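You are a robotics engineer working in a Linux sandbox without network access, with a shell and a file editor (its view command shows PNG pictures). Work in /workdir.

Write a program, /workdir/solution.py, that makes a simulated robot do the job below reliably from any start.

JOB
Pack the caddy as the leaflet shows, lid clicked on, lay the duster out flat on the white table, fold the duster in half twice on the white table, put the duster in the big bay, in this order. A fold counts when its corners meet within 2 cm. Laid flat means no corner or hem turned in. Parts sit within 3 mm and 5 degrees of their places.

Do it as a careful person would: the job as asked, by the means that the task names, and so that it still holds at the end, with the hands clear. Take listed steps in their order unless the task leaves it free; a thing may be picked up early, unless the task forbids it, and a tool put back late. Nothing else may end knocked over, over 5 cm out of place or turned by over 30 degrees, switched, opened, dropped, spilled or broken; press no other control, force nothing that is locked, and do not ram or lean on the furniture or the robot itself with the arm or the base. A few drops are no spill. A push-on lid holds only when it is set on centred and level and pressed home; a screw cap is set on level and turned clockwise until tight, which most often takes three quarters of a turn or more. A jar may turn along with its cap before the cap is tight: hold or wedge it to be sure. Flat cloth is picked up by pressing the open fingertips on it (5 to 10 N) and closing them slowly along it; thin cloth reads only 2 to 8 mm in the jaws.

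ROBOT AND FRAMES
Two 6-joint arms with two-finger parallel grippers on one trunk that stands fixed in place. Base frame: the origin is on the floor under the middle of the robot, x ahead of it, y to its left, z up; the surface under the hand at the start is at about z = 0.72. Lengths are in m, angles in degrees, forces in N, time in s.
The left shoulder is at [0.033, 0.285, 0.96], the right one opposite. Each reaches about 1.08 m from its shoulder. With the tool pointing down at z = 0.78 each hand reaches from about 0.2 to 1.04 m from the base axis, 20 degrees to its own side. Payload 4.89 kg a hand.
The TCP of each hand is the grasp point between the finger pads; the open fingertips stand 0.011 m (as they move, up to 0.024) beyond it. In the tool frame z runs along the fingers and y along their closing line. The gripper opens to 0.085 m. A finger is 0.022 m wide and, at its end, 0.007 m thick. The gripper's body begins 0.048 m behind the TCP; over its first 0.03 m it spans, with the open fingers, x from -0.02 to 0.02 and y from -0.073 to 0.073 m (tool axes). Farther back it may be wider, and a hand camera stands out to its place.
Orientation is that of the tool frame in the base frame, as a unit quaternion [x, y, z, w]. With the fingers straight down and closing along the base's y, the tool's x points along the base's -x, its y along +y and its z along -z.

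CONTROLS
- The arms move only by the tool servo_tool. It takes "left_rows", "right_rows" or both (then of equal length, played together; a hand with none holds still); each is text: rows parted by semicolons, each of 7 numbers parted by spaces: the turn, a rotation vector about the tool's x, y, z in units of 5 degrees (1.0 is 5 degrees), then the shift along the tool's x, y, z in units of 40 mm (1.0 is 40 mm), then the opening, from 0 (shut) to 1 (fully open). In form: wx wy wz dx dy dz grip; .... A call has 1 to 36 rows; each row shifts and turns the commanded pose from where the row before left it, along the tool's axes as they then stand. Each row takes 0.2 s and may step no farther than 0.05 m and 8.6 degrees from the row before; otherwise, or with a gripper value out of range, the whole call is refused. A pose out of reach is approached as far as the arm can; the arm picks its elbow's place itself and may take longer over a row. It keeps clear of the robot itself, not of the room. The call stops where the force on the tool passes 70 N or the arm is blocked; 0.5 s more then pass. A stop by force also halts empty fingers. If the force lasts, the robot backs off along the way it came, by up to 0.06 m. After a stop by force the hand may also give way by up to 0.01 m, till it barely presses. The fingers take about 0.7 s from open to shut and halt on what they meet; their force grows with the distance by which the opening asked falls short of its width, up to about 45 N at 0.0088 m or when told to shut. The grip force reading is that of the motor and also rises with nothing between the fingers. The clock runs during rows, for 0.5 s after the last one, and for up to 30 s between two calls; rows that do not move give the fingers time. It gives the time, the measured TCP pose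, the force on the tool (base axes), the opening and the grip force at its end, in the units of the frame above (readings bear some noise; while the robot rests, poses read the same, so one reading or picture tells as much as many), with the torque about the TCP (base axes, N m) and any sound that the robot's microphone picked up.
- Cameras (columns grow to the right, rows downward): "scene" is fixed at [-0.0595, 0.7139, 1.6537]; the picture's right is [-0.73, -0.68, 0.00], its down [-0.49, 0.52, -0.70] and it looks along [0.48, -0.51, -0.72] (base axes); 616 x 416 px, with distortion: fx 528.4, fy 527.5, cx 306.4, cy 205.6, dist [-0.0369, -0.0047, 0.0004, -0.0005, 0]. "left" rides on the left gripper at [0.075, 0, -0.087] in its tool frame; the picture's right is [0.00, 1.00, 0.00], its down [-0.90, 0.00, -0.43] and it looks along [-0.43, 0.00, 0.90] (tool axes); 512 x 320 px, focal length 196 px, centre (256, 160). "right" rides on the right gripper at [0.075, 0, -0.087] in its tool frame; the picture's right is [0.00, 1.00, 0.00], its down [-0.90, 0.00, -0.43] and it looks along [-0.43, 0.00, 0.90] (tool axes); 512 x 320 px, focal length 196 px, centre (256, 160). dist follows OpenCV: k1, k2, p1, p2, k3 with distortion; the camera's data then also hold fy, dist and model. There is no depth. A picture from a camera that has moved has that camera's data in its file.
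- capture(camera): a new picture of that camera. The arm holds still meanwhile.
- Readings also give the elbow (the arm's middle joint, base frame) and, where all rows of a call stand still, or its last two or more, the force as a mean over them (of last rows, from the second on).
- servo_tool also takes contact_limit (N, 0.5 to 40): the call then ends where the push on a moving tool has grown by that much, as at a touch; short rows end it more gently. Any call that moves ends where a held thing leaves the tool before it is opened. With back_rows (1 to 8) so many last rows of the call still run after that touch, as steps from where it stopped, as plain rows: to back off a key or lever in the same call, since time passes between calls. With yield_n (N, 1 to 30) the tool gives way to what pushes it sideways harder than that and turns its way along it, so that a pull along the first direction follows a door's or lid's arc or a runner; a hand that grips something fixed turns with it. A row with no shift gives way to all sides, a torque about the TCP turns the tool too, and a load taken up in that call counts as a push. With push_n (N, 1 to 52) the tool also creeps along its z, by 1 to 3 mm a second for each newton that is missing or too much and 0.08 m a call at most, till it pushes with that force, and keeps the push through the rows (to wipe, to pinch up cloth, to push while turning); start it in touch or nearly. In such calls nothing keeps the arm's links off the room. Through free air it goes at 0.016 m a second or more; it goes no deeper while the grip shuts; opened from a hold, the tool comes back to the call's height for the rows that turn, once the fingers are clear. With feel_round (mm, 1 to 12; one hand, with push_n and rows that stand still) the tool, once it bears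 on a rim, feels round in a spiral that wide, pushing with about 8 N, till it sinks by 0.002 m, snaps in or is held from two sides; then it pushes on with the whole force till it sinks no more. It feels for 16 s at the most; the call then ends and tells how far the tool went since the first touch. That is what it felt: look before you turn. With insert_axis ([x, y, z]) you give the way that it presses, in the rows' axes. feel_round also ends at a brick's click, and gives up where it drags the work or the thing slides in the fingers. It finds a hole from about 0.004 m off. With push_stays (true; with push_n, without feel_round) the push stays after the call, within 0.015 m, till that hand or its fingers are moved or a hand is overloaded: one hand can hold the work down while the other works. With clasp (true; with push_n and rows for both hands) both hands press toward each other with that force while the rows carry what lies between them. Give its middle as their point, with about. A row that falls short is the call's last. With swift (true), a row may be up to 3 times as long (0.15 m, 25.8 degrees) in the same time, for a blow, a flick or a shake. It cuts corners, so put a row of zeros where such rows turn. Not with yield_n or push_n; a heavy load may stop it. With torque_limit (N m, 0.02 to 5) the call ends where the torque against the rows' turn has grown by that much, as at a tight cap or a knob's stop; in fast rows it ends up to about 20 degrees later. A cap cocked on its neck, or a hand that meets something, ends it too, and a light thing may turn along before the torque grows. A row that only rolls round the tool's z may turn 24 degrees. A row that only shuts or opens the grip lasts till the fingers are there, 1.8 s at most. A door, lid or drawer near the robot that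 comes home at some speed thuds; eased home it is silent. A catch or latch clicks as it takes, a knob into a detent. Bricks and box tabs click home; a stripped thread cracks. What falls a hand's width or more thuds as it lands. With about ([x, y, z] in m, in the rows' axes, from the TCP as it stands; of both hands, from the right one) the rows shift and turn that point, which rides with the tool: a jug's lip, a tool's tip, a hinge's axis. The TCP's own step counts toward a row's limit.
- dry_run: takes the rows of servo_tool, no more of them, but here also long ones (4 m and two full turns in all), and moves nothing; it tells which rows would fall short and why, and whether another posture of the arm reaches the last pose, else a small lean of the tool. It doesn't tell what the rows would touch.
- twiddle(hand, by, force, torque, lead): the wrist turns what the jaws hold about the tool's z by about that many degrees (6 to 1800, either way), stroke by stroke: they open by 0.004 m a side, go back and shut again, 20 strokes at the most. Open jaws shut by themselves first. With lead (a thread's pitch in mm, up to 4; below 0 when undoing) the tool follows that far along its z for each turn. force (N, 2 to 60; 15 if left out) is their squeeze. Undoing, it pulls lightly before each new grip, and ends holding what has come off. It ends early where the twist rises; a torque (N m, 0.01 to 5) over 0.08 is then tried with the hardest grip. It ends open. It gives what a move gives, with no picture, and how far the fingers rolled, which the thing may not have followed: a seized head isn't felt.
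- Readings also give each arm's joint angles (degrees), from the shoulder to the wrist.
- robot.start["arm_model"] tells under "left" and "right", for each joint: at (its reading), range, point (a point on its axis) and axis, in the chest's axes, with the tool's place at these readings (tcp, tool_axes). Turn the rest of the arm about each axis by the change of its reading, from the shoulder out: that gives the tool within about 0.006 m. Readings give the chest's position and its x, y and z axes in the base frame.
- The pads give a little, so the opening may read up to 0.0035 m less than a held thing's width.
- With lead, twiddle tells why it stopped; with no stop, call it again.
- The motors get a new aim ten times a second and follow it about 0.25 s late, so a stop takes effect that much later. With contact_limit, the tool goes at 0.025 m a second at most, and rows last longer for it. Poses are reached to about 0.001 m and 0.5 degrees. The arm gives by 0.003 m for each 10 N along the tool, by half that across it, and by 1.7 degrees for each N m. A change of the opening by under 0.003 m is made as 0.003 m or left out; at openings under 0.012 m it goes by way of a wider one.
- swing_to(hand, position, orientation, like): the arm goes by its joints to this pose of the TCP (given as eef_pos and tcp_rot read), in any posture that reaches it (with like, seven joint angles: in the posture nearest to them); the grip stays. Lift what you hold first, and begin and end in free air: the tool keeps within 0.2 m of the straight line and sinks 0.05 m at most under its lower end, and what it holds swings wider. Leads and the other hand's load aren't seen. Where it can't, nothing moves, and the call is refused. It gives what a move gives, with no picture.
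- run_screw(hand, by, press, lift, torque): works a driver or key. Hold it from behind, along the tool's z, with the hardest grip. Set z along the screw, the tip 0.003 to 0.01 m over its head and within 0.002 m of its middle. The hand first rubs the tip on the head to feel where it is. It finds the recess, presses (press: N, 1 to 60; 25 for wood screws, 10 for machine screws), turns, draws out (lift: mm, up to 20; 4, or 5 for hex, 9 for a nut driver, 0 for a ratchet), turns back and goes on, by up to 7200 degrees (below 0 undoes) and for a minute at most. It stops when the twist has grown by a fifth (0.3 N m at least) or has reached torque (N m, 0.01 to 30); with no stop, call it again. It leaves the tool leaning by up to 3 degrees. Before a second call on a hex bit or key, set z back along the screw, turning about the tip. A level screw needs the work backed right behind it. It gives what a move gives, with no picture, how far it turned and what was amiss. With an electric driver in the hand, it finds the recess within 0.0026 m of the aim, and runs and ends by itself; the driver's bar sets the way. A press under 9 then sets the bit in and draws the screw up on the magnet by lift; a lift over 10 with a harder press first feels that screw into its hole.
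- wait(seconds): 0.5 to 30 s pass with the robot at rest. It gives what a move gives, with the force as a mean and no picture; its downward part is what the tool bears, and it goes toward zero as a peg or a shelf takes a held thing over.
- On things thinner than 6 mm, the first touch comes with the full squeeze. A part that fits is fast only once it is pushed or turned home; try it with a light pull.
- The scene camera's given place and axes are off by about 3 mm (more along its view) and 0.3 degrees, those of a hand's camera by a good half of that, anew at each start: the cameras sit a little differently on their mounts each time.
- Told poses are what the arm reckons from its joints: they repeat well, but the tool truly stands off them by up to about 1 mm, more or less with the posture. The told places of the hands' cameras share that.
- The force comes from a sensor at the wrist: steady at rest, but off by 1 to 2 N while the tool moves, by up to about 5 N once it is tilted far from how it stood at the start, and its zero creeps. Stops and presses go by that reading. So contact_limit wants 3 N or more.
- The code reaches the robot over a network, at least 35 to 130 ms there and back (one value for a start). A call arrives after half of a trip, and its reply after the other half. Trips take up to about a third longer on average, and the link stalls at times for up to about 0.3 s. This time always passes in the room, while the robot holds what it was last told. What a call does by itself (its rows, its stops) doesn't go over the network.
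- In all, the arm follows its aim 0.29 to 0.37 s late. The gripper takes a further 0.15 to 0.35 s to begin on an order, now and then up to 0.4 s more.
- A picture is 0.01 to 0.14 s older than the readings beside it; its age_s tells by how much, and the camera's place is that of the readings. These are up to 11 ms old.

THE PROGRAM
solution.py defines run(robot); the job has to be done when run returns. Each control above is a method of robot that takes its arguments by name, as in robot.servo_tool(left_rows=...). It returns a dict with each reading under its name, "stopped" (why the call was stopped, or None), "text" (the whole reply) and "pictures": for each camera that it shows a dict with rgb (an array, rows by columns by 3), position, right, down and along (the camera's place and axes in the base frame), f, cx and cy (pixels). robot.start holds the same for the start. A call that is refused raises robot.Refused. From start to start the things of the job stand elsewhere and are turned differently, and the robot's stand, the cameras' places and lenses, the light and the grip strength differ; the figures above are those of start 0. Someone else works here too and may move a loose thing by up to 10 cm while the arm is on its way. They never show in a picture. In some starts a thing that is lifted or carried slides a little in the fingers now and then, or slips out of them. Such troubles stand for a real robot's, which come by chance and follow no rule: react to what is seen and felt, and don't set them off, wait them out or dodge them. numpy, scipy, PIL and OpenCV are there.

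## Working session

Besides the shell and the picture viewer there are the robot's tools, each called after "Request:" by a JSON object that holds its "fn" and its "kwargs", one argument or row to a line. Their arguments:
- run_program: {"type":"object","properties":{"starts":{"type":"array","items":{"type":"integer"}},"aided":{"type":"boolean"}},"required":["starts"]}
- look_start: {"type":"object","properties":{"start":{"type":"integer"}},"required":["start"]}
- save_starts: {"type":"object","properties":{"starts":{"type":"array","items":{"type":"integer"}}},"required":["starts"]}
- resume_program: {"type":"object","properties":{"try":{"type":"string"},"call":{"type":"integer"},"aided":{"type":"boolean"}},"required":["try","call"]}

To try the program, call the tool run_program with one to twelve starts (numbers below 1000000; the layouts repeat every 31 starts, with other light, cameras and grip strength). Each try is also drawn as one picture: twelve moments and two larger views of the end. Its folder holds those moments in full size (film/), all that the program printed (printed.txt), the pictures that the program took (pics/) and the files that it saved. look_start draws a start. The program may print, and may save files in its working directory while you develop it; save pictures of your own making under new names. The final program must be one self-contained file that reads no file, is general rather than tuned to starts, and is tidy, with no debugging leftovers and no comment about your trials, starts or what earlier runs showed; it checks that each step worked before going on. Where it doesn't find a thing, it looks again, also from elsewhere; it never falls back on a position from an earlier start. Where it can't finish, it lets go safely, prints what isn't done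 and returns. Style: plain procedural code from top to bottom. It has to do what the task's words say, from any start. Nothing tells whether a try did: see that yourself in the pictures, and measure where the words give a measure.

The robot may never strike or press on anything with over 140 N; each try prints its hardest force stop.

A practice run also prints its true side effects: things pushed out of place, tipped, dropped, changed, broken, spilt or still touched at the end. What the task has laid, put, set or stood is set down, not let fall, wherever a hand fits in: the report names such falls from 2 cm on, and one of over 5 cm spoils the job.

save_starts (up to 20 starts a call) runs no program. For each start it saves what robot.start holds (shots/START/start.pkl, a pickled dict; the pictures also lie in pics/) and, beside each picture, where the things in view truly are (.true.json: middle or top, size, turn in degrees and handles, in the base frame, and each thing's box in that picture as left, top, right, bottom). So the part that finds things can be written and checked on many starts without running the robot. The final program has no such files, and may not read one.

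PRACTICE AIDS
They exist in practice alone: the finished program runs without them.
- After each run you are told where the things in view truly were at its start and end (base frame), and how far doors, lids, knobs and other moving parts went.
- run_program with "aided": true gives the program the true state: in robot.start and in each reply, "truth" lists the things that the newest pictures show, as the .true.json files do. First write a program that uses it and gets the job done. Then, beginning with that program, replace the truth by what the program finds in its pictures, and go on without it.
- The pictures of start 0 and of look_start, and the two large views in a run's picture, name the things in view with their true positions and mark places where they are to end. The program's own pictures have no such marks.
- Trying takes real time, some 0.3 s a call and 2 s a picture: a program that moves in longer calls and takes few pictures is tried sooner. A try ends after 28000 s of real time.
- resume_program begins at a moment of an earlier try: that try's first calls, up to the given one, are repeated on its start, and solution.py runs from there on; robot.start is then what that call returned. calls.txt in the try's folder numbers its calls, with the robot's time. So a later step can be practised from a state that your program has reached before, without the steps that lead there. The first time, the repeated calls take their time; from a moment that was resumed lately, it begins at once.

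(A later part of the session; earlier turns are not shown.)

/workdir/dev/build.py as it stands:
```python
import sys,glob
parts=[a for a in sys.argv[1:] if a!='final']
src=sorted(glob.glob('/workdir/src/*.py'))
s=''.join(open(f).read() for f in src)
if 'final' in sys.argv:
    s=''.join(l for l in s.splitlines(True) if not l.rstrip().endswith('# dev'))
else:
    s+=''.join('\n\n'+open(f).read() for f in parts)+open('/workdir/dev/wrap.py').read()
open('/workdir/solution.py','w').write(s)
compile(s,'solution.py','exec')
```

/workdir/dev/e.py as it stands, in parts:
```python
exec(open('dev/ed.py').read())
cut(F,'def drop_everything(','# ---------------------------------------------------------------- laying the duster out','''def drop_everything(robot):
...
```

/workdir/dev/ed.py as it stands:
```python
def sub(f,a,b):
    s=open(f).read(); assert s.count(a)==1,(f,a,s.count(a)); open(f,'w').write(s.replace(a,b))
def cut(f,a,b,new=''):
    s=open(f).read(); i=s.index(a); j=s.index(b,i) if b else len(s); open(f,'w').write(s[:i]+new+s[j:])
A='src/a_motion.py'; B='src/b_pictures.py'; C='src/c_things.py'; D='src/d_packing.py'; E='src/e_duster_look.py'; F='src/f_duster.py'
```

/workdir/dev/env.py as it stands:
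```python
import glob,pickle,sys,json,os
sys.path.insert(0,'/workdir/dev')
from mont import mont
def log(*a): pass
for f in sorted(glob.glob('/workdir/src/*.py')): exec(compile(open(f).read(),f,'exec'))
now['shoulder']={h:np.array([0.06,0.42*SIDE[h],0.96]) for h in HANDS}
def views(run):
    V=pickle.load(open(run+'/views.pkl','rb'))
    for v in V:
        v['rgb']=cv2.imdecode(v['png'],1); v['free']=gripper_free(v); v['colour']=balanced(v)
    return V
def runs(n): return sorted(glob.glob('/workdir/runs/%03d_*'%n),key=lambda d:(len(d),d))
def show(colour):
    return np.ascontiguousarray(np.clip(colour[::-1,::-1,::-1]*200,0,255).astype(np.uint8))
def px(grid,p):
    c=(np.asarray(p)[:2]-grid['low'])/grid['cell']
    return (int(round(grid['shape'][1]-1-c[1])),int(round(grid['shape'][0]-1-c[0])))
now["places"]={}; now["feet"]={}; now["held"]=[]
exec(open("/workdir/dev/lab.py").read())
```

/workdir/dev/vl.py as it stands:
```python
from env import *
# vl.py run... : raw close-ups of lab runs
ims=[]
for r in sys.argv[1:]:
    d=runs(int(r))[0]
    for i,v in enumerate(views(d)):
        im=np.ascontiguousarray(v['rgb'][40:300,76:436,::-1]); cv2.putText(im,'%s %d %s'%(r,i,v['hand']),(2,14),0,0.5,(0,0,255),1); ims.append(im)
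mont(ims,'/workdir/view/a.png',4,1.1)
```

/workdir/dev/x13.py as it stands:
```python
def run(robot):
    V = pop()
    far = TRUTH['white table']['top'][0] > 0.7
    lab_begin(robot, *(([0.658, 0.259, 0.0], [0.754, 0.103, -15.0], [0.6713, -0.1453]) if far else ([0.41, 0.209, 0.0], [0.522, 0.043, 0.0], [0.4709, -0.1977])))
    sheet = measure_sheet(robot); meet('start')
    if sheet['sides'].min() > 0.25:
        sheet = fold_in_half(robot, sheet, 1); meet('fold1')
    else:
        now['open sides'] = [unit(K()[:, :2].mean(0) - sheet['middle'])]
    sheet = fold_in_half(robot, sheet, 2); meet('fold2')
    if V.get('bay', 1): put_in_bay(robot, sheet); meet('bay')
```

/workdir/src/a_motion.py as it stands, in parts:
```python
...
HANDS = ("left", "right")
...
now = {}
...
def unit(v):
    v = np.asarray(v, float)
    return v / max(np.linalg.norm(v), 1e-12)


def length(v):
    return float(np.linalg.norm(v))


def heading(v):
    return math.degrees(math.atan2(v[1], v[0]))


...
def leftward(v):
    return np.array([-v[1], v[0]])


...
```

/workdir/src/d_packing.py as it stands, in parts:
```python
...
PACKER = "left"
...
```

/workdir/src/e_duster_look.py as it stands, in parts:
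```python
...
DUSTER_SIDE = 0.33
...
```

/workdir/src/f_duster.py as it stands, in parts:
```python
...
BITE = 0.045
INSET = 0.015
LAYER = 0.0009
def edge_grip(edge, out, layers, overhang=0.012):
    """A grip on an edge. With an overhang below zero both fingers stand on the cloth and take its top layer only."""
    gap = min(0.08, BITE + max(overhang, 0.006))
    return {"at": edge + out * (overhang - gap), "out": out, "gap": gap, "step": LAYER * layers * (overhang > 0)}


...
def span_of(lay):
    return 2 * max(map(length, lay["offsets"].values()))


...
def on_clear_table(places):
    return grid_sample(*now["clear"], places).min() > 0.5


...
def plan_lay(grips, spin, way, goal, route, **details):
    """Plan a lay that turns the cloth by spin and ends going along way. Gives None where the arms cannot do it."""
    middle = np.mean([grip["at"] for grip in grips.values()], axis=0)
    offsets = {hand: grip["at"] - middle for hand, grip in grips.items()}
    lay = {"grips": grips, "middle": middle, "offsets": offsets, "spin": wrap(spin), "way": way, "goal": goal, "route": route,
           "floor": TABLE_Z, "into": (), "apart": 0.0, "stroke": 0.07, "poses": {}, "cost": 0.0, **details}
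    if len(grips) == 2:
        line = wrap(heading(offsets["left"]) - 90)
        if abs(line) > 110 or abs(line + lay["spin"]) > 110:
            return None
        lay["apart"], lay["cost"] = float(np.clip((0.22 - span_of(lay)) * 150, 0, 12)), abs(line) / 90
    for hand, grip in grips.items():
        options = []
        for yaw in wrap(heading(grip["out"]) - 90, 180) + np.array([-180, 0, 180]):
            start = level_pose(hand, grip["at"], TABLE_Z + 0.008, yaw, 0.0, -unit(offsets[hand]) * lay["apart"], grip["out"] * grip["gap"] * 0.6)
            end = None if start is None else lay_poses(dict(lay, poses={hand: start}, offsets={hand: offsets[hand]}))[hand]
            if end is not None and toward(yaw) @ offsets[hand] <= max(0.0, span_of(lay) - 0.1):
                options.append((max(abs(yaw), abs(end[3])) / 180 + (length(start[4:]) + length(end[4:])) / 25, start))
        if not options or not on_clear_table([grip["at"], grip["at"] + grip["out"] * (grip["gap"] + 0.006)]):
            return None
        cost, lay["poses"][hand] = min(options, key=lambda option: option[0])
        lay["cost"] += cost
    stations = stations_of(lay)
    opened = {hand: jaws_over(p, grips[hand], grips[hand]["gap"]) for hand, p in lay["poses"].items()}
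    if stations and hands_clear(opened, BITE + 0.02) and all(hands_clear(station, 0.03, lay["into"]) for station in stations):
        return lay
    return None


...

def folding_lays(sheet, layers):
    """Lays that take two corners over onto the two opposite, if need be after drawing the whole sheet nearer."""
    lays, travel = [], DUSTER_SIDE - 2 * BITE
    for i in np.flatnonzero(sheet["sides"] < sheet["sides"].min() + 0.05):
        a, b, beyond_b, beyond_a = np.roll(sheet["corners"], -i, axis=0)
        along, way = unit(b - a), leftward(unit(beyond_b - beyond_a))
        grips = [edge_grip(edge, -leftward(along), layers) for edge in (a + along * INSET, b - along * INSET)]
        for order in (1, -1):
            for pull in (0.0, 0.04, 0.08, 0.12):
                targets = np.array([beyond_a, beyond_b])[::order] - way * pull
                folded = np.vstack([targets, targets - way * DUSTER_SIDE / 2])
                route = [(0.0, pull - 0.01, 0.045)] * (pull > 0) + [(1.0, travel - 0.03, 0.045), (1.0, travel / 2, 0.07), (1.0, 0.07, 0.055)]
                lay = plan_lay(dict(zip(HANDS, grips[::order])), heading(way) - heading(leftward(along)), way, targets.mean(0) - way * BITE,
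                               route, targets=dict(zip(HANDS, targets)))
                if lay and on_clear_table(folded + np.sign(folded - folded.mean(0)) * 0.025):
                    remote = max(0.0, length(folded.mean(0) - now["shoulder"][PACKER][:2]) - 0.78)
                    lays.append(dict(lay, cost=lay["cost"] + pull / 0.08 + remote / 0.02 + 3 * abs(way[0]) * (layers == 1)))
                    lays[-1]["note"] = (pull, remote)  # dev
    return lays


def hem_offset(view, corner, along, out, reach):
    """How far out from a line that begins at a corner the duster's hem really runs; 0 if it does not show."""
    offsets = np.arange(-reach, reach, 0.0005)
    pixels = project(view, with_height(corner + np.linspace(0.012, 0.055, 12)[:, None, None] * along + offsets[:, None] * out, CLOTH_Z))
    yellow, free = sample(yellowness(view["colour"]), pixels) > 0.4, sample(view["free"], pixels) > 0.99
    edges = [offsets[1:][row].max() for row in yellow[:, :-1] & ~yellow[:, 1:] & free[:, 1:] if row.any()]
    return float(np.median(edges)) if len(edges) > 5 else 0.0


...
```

```bash
cd /workdir; grep -v "^   K" runs/038_start155/log.txt | cut -c1-260 | head -50; cd dev; python3 vl.py 38
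```

```text
PARAMS bay=1
#1 614.9 overhead<look_at_duster   L27[0.4488 0.4500 1.0807|-0.2 0.1 -0.0] F[-0.2, -0.9, 0.0] w0.0848 R27[0.4711 -0.2560 1.1111|-90.1 -0.1 10.0] F[0.1, 0.3, -0.3] w0.0853 stops so far: 2, the hardest at 70 N
#2 capture 0 right overhead<look_at_duster<measure_sheet [[0.419, -0.032, 0.721], [0.652, -0.263, 0.722], [0.658, -0.266, 0.721], [0.418, -0.033, 0.721]] 0.52 0.73
#3 621.3 overhead<look_at_duster   L27[0.4488 0.4501 1.0806|-0.2 0.1 -0.0] F[0.7, -0.3, 0.2] w0.0848 R27[0.4797 -0.1474 1.1118|89.8 -0.3 -10.1] F[0.7, 0.2, -0.9] w0.0853 stops so far: 2, the hardest at 70 N
#4 capture 1 right overhead<look_at_duster<measure_sheet [[0.419, -0.032, 0.721], [0.652, -0.263, 0.722], [0.658, -0.266, 0.721], [0.418, -0.033, 0.721]] 0.52 0.73
SHEET2 0.4993 [0.3298, 0.1648, 0.3348, 0.164] [0.0028, 0.0009, 0.0051, 0.0087] [0.0011, 0.0006, 0.0015, 0.0013] [0.0036, -0.0031] [[0.3065, -0.1461], [0.5401, -0.379], [0.6587, -0.2646], [0.4211, -0.0287]]
MEET start [1, 7, 328, 328, 334, 334] z[1, 2, 1, 1] 0.52 0.73
#5 dry every row is in reach
LAY 1 [0.0, 0.0] cost 3.4414 way [-0.7156, 0.6985] spin 1.7471 [0.6203, -0.2392, 0.7537, -136.0561, -8.6402, -8.3274] [0.516, -0.3396, 0.7537, 43.9439, 8.6402, 8.3274]
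#6 627.0 take_hold<fold_in_half   L22[0.6235 -0.2383 0.8031|-135.6 -8.6 -8.2] F[1.2, -1.0, 0.6] w0.0568 R22[0.5169 -0.3386 0.8032|44.2 8.6 8.3] F[-0.3, 0.6, 0.1] w0.0573
#7 628.7 press_evenly<pinch   L5[0.6395 -0.2607 0.7499|-136.4 -10.1 -7.2] F[1.0, -0.3, -0.7] w0.0568 T[0.03, 0.17, -0.01]
#8 630.6 press_evenly<pinch<take_hold<fold_in_half {'push_n': 8, 'push_stays': True}  L6[0.6388 -0.2616 0.7426|-135.8 -9.5 -6.9] F[1.2, 1.7, 8.4] w0.0573 T[0.24, 0.13, 0.0]
SHARE left 0.0018 0.3393 [0.2, 2.0, 9.1] 0.0034
#9 634.7 pinch<take_hold<fold_in_half {'push_n': 8}  L15[0.6216 -0.2448 0.7470|-135.8 -13.4 -3.0] F[3.5, -3.5, 6.0] w0.0040 T[0.14, 0.0, -0.02]
#10 635.8 pinch<take_hold<fold_in_half   L2[0.6191 -0.2378 0.7491|-135.9 -9.1 -7.9] F[1.3, -1.3, -0.3] w0.0040 T[0.18, 0.21, -0.03]
PINCH left 0.057 0.0018 [-8.6402, -8.3274] 0.004
#11 capture 2 left pinch<take_hold<fold_in_half [[0.425, -0.034, 0.721], [0.624, -0.235, 0.728], [0.627, -0.232, 0.722], [0.424, -0.034, 0.721]] 0.49 0.742
#12 637.6 press_evenly<pinch   R5[0.5366 -0.3600 0.7501|43.6 7.6 9.6] F[-0.3, 0.0, 0.3] w0.0573 T[0.0, -0.08, 0.01]
#13 639.6 press_evenly<pinch<take_hold<fold_in_half {'push_n': 8, 'push_stays': True}  R6[0.5385 -0.3583 0.7413|44.1 7.8 9.2] F[-0.9, -1.2, 7.4] w0.0580 T[-0.24, -0.14, -0.07]
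SHARE right 0.0018 0.9597 [-0.6, -1.2, 7.1] 0.0023
#14 640.9 press_evenly<pinch<take_hold<fold_in_half {'push_n': 8, 'push_stays': True}  R3[0.5386 -0.3583 0.7413|44.1 8.0 9.0] F[-0.8, -0.3, 8.1] w0.0575 T[-0.11, 0.0, -0.05]
SHARE right 0.0011 0.5576 [-0.5, -0.3, 7.8] 0.0022
#15 645.0 pinch<take_hold<fold_in_half {'push_n': 8}  R15[0.5209 -0.3409 0.7461|44.2 3.4 14.3] F[-0.2, -2.2, 8.6] w0.0000 T[-0.06, -0.07, 0.0]
#16 646.1 pinch<take_hold<fold_in_half   R2[0.5152 -0.3386 0.7510|43.9 8.2 8.2] F[-0.2, 0.2, -0.2] w0.0000 T[-0.01, -0.1, -0.02]
PINCH right 0.057 0.0011 [8.6402, 8.3274] 0.0
#17 capture 3 right pinch<take_hold<fold_in_half [[0.421, -0.038, 0.721], [0.624, -0.235, 0.727], [0.627, -0.232, 0.722], [0.42, -0.038, 0.721]] 0.48 0.741
Traceback (most recent call last):
  File "solution.py", line 1931, in run
    _run(Logged(robot))
    ~~~~^^^^^^^^^^^^^^^
  File "solution.py", line 1872, in run
    sheet = fold_in_half(robot, sheet, 2); meet('fold2')
  File "solution.py", line 1809, in fold_in_half
    lay = take_hold(robot, folding_lays(sheet, layers))
  File "solution.py", line 1546, in take_hold
    raise Trouble("the pinch did not take")
<run_path>.Trouble: the pinch did not take
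```

View /workdir/view/a.png

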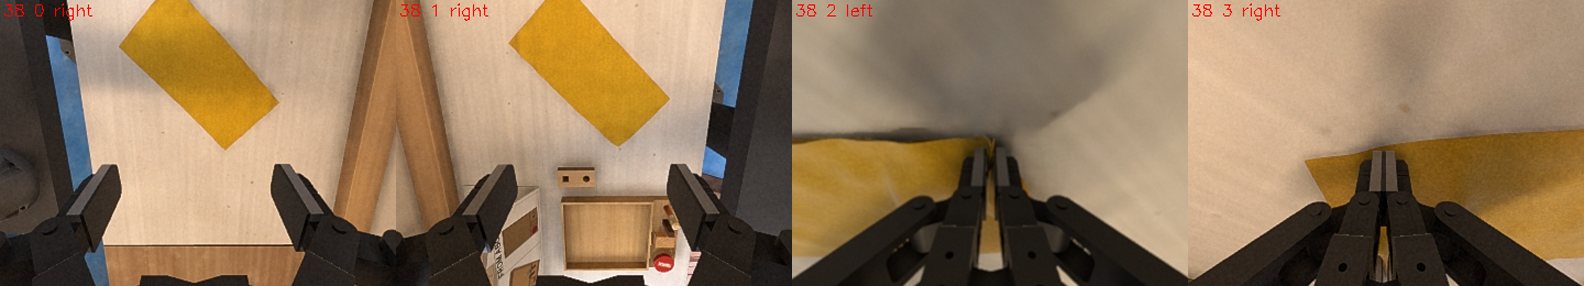

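```bash
cd /workdir; python3 - <<'E'
exec(open('dev/ed.py').read())
sub(F,'INSET = 0.015','INSET = 0.019')
sub(F,'(0.22 - span_of(lay)) * 150, 0, 12)','(0.22 - span_of(lay)) * 100, 0, 8)')
cut(F,'def folding_lays','def hem_offset','''def folding_lays(sheet, layers):
    """Lays that take two corners over onto the two opposite, if need be after drawing the whole sheet nearer.

    Of a folded sheet the open corner is pinched first; that draws the other one in a little."""
    lays, travel = [], DUSTER_SIDE - 2 * BITE
    for i in np.flatnonzero(sheet["sides"] < sheet["sides"].min() + 0.05):
        a, b, beyond_b, beyond_a = np.roll(sheet["corners"], -i, axis=0)
        out, way = -leftward(unit(b - a)), leftward(unit(beyond_b - beyond_a))
        if layers > 1 and (b - a) @ now["open sides"][0] > 0:
            a, b, beyond_b, beyond_a = b, a, beyond_a, beyond_b
        grips = [edge_grip(edge, out, layers) for edge in (a + unit(b - a) * INSET, b - unit(b - a) * (INSET + 0.003 * layers))]
        for hands in (HANDS, HANDS[::-1]):
            for pull in (0.0, 0.04, 0.08, 0.12):
                targets = np.array([beyond_a, beyond_b]) - way * pull
                folded = np.vstack([targets, targets - way * DUSTER_SIDE / 2])
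                route = [(0.0, pull - 0.01, 0.045)] * (pull > 0) + [(1.0, travel - 0.03, 0.045), (1.0, travel / 2, 0.07), (1.0, 0.07, 0.055)]
                lay = plan_lay(dict(zip(hands, grips)), heading(way) - heading(-out), way, targets.mean(0) - way * BITE, route,
                               targets=dict(zip(hands, targets)))
                if lay and on_clear_table(folded + np.sign(folded - folded.mean(0)) * 0.025):
                    remote = max(0.0, length(folded.mean(0) - now["shoulder"][PACKER][:2]) - 0.78)
                    lays.append(dict(lay, cost=lay["cost"] + pull / 0.08 + remote / 0.02 + 3 * abs(way[0]) * (layers == 1)))
                    lays[-1]["note"] = (pull, remote)  # dev
    return lays


''')
E
cd dev; python3 chain.py | cut -c1-200; cd ..; python3 dev/build.py dev/lab.py dev/x13.py
```

```text
0.517 -0.06  | (21) way   90 pull 0.00 cost  1.0 leans [0, 0, 0, 0] | (8) way  180 pull 0.00 cost  2.3 leans [7, 7, 7, 7] | (3) way  -90 pull 0.00 cost  0.0 leans [0, 0] 0.7s
0.617 -0.06  | (19) way   90 pull 0.00 cost  1.0 leans [0, 0, 0, 0] | (8) way -180 pull 0.00 cost  2.3 leans [8, 8, 8, 8] | (4) way  -90 pull 0.00 cost  0.0 leans [0, 0] 0.6s
0.667 -0.01  | (18) way   91 pull 0.00 cost  1.0 leans [0, 0, 0, 0] | (8) way -179 pull 0.00 cost  2.3 leans [7, 7, 7, 7] | (4) way  -90 pull 0.00 cost  0.0 leans [0, 0] 0.6s
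0.717 -0.06  | (18) way   90 pull 0.00 cost  1.0 leans [0, 0, 0, 0] | (8) way -180 pull 0.00 cost  2.3 leans [7, 7, 7, 7] | (4) way  -90 pull 0.00 cost  0.0 leans [0, 0] 0.5s
0.767 -0.01  | (18) way   89 pull 0.00 cost  2.1 leans [0, 0, 0, 0] | (8) way  179 pull 0.00 cost  2.3 leans [7, 8, 7, 8] | (3) way  -90 pull 0.00 cost  0.0 leans [0, 0] 0.5s
0.767 0.14  | (24) way   89 pull 0.00 cost  1.3 leans [0, 0, 0, 5] | (8) way  179 pull 0.00 cost  2.3 leans [8, 8, 8, 8] | (3) way  -90 pull 0.00 cost  0.0 leans [0, 0] 0.6s
0.817 -0.06  | (12) way  -91 pull 0.12 cost 10.4 leans [0, 0, 0, 0] | (3) way   -1 pull 0.12 cost 10.2 leans [7, 7, 7, 7] | (3) way   90 pull 0.00 cost  0.8 leans [20, 0] 0.5s
0.817 -0.01  | (16) way   90 pull 0.00 cost  6.1 leans [15, 0, 0, 0] | (8) way  180 pull 0.00 cost  4.4 leans [22, 8, 7, 8] | (3) way  -90 pull 0.00 cost  0.0 leans [0, 0] 0.5s
0.817 0.14  | (19) way   89 pull 0.00 cost  1.5 leans [0, 0, 0, 10] | (8) way  179 pull 0.00 cost  2.3 leans [8, 8, 8, 8] | (3) way  -90 pull 0.00 cost  0.0 leans [0, 0] 0.5s
0.867 0.04  | (16) way   89 pull 0.00 cost  4.7 leans [0, 0, 0, 20] | (8) way  179 pull 0.00 cost  3.1 leans [23, 13, 8, 8] | (3) way  -90 pull 0.00 cost  0.0 leans [0, 0] 0.6s
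0.867 0.04  | (16) way   90 pull 0.00 cost  6.4 leans [10, 0, 0, 10] | (8) way  180 pull 0.00 cost  4.7 leans [33, 8, 8, 8] | (3) way  -90 pull 0.00 cost  0.0 leans [0, 0] 0.5s
```

Request:
{"fn": "resume_program", "kwargs": {
  "try": "runs/018_start155",
  "call": 287,
  "aided": true
}}

```text
start 155: the program ran to its end; ended at 724 s after 62 calls; force stops 0; side effects: none; picture: runs/039_start155/film.png
truly, at the start (base frame, m): little wax tin middle [0.292, 0.03, 0.736], turned 120.0 degrees; cork block middle [0.388, 0.03, 0.735], turned -6.0 degrees; dark filler stick middle [0.547, 0.043, 0.755], turned -90.0 degrees; wax brush middle [0.497, 0.043, 0.767], turned -90.0 degrees; red wax lid middle [0.557, -0.063, 0.725], turned 7.0 degrees; duster middle [0.465, -0.226, 0.744], its own corners [[0.505, -0.272, 0.721], [0.454, -0.365, 0.721], [0.537, -0.259, 0.735], [0.399, -0.083, 0.721]], 21% lying open; white table top [0.517, -0.06, 0.72], turned -90.0 degrees; big bay top [0.444, 0.21, 0.725], turned -90.0 degrees; caddy leaflet middle [0.718, 0.28, 0.853], turned -92.0 degrees; brush holder middle [0.522, 0.043, 0.73], turned -90.0 degrees; polishing caddy middle [0.408, 0.21, 0.734], turned -90.0 degrees
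truly, at the end (base frame, m): little wax tin middle [0.297, 0.28, 0.742], turned 98.0 degrees; cork block middle [0.296, 0.217, 0.741], turned -90.0 degrees; dark filler stick middle [0.296, 0.167, 0.756], turned 179.0 degrees; wax brush middle [0.296, 0.126, 0.768], turned -116.0 degrees; red wax lid middle [0.297, 0.28, 0.758], turned -14.0 degrees; duster middle [0.444, 0.18, 0.735], its own corners [[0.356, 0.115, 0.74], [0.377, 0.122, 0.727], [0.412, 0.109, 0.727], [0.361, 0.128, 0.75]], 23% lying open; white table top [0.517, -0.06, 0.72], turned -90.0 degrees; big bay top [0.446, 0.209, 0.725], turned -90.0 degrees; caddy leaflet middle [0.718, 0.28, 0.853], turned -92.0 degrees; polishing caddy middle [0.41, 0.209, 0.734], turned -90.0 degrees; brush holder middle [0.522, 0.043, 0.73], turned -90.0 degrees; upright divider middle [0.453, -0.875, 0.768], turned -90.0 degrees
bay=1
start [1, 7, 328, 328, 334, 334] z[1, 2, 1, 1] 0.52 0.73
fold2 [1, 10, 35, 35, 45, 45] z[2, 20, 23, 1] 0.27 0.743
bay [17, 26, 29, 37, 58, 59] z[20, 7, 7, 30] 0.23 0.768
```

```bash
cd /workdir; grep "^[A-Z]" runs/039_start155/log.txt | cut -c1-230 | head -50; cd dev; python3 vl.py 39
```

```text
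PARAMS bay=1
SHEET2 0.4994 [0.3298, 0.1647, 0.3348, 0.1641] [0.0029, 0.0009, 0.0051, 0.0088] [0.0012, 0.0006, 0.0015, 0.0013] [0.0036, -0.003] [[0.3064, -0.1462], [0.5401, -0.3789], [0.6587, -0.2646], [0.4211, -0.0287]]
MEET start [1, 7, 328, 328, 334, 334] z[1, 2, 1, 1] 0.52 0.73
LAY 1 [0.0, 0.0] cost 2.8012 way [-0.7156, 0.6985] spin 1.7348 [0.6161, -0.2431, 0.7533, -136.0383, -5.7584, -5.5534] [0.5244, -0.3315, 0.7533, 43.9617, 5.7584, 5.5534]
SHARE left 0.0018 0.5903 [0.7, 2.0, 8.7] 0.0026
PINCH left 0.057 0.0018 [-5.7584, -5.5534] 0.0032
SHARE right 0.0018 0.5773 [-1.9, -2.4, 8.6] 0.0014
PINCH right 0.057 0.0018 [5.7584, 5.5534] 0.0032
TARGET left [0.4298, -0.0362] [0.0088, -0.0075] [[-0.0007, -0.0033], [-0.0006, -0.0047]]
TARGET right [0.3133, -0.1563] [0.0068, -0.0102] [[-0.0001, -0.1627], [-0.0002, -0.1641]]
SHEET2 0.2535 [0.1668, 0.1691, 0.1697, 0.1617] [0.004, 0.0017, 0.0048, 0.0063] [0.0008, 0.0006, 0.0013, 0.0008] [0.0042, -0.0029] [[0.2737, -0.0974], [0.3935, -0.2135], [0.5151, -0.096], [0.3883, 0.0167]]
MEET fold2 [1, 10, 35, 35, 45, 45] z[2, 20, 23, 1] 0.27 0.743
LAY 13 0.0 cost 0.2314 way [0.0, -1.0] spin 41.648 [0.4218, -0.0733, 0.752, -41.648, 0.0, 0.0]
SHARE left 0.0036 1.2015 [-0.8, 1.8, 8.4] 0.0017
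SHARE left 0.0029 1.0903 [-1.3, 1.4, 9.3] 0.0013
SHARE left 0.0022 0.9556 [-1.6, 0.7, 7.2] 0.0013
SHARE left 0.0015 0.4748 [0.1, 1.7, 7.5] 0.0013
PINCH left 0.057 0.0015 [0.0, 0.0] 0.0075
MEET bay [17, 26, 29, 37, 58, 59] z[20, 7, 7, 30] 0.23 0.768
```

View /workdir/view/a.png

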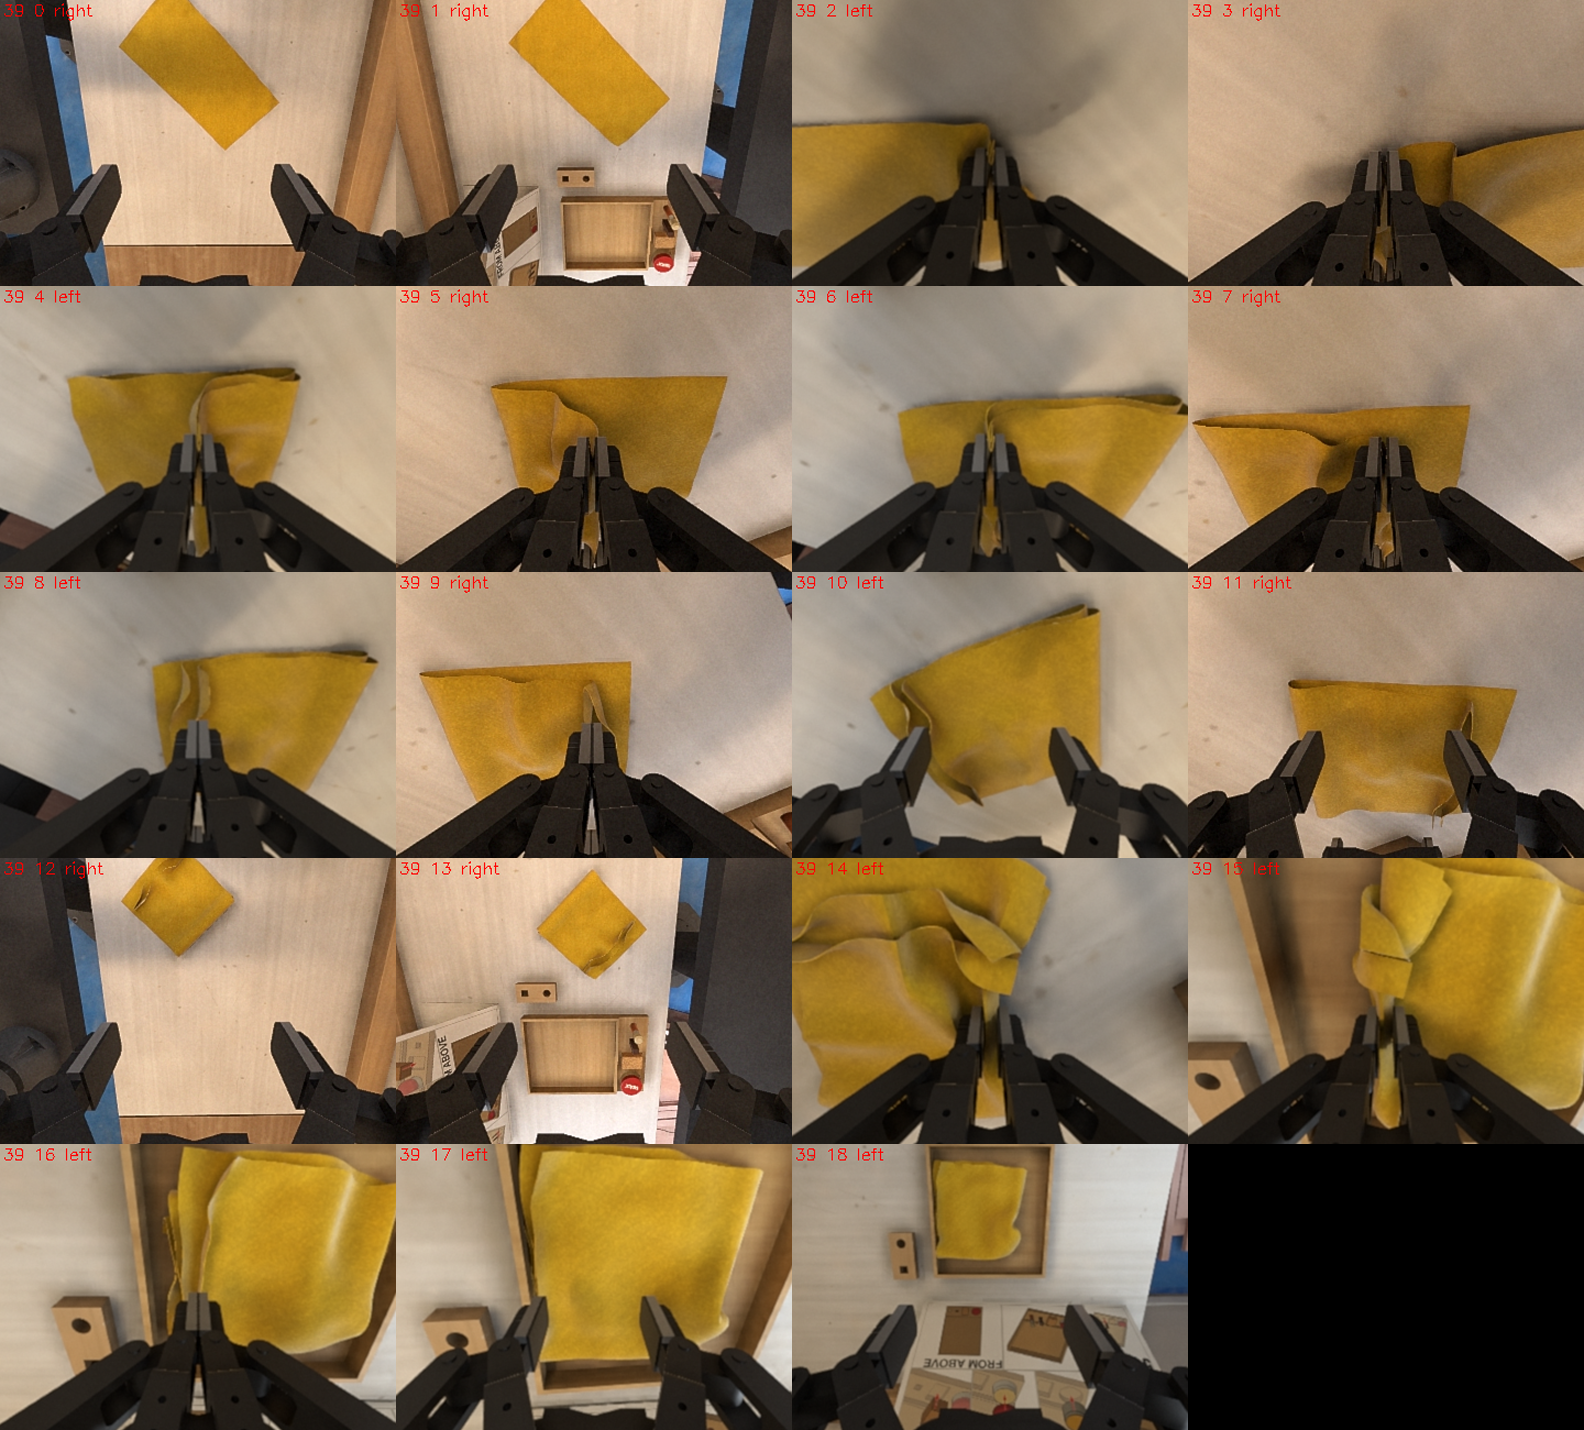

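```bash
cd /workdir; wc -l src/*.py dev/*.py
```

```text
   258 src/a_motion.py
   109 src/b_pictures.py
   380 src/c_things.py
   518 src/d_packing.py
    93 src/e_duster_look.py
   482 src/f_duster.py
    10 dev/build.py
    26 dev/ch.py
    28 dev/chain.py
    15 dev/e.py
     5 dev/ed.py
    19 dev/env.py
   498 dev/f_old.py
    28 dev/geo.py
    18 dev/heaps.py
    22 dev/lab.py
    10 dev/lay.py
    80 dev/lib0.py
    17 dev/mont.py
    11 dev/pk.py
    16 dev/plough.py
    10 dev/t.py
    19 dev/tab.py
    31 dev/tips.py
    21 dev/vc.py
     8 dev/vl.py
    15 dev/vo.py
     8 dev/vr.py
    12 dev/vz.py
    62 dev/wrap.py
    93 dev/x1.py
    38 dev/x10.py
    41 dev/x11.py
    41 dev/x12.py
    11 dev/x13.py
   111 dev/x2.py
    90 dev/x3.py
    18 dev/x4.py
    50 dev/x5.py
     5 dev/x6.py
    22 dev/x7.py
    24 dev/x8.py
    30 dev/x9.py
  3403 total
```

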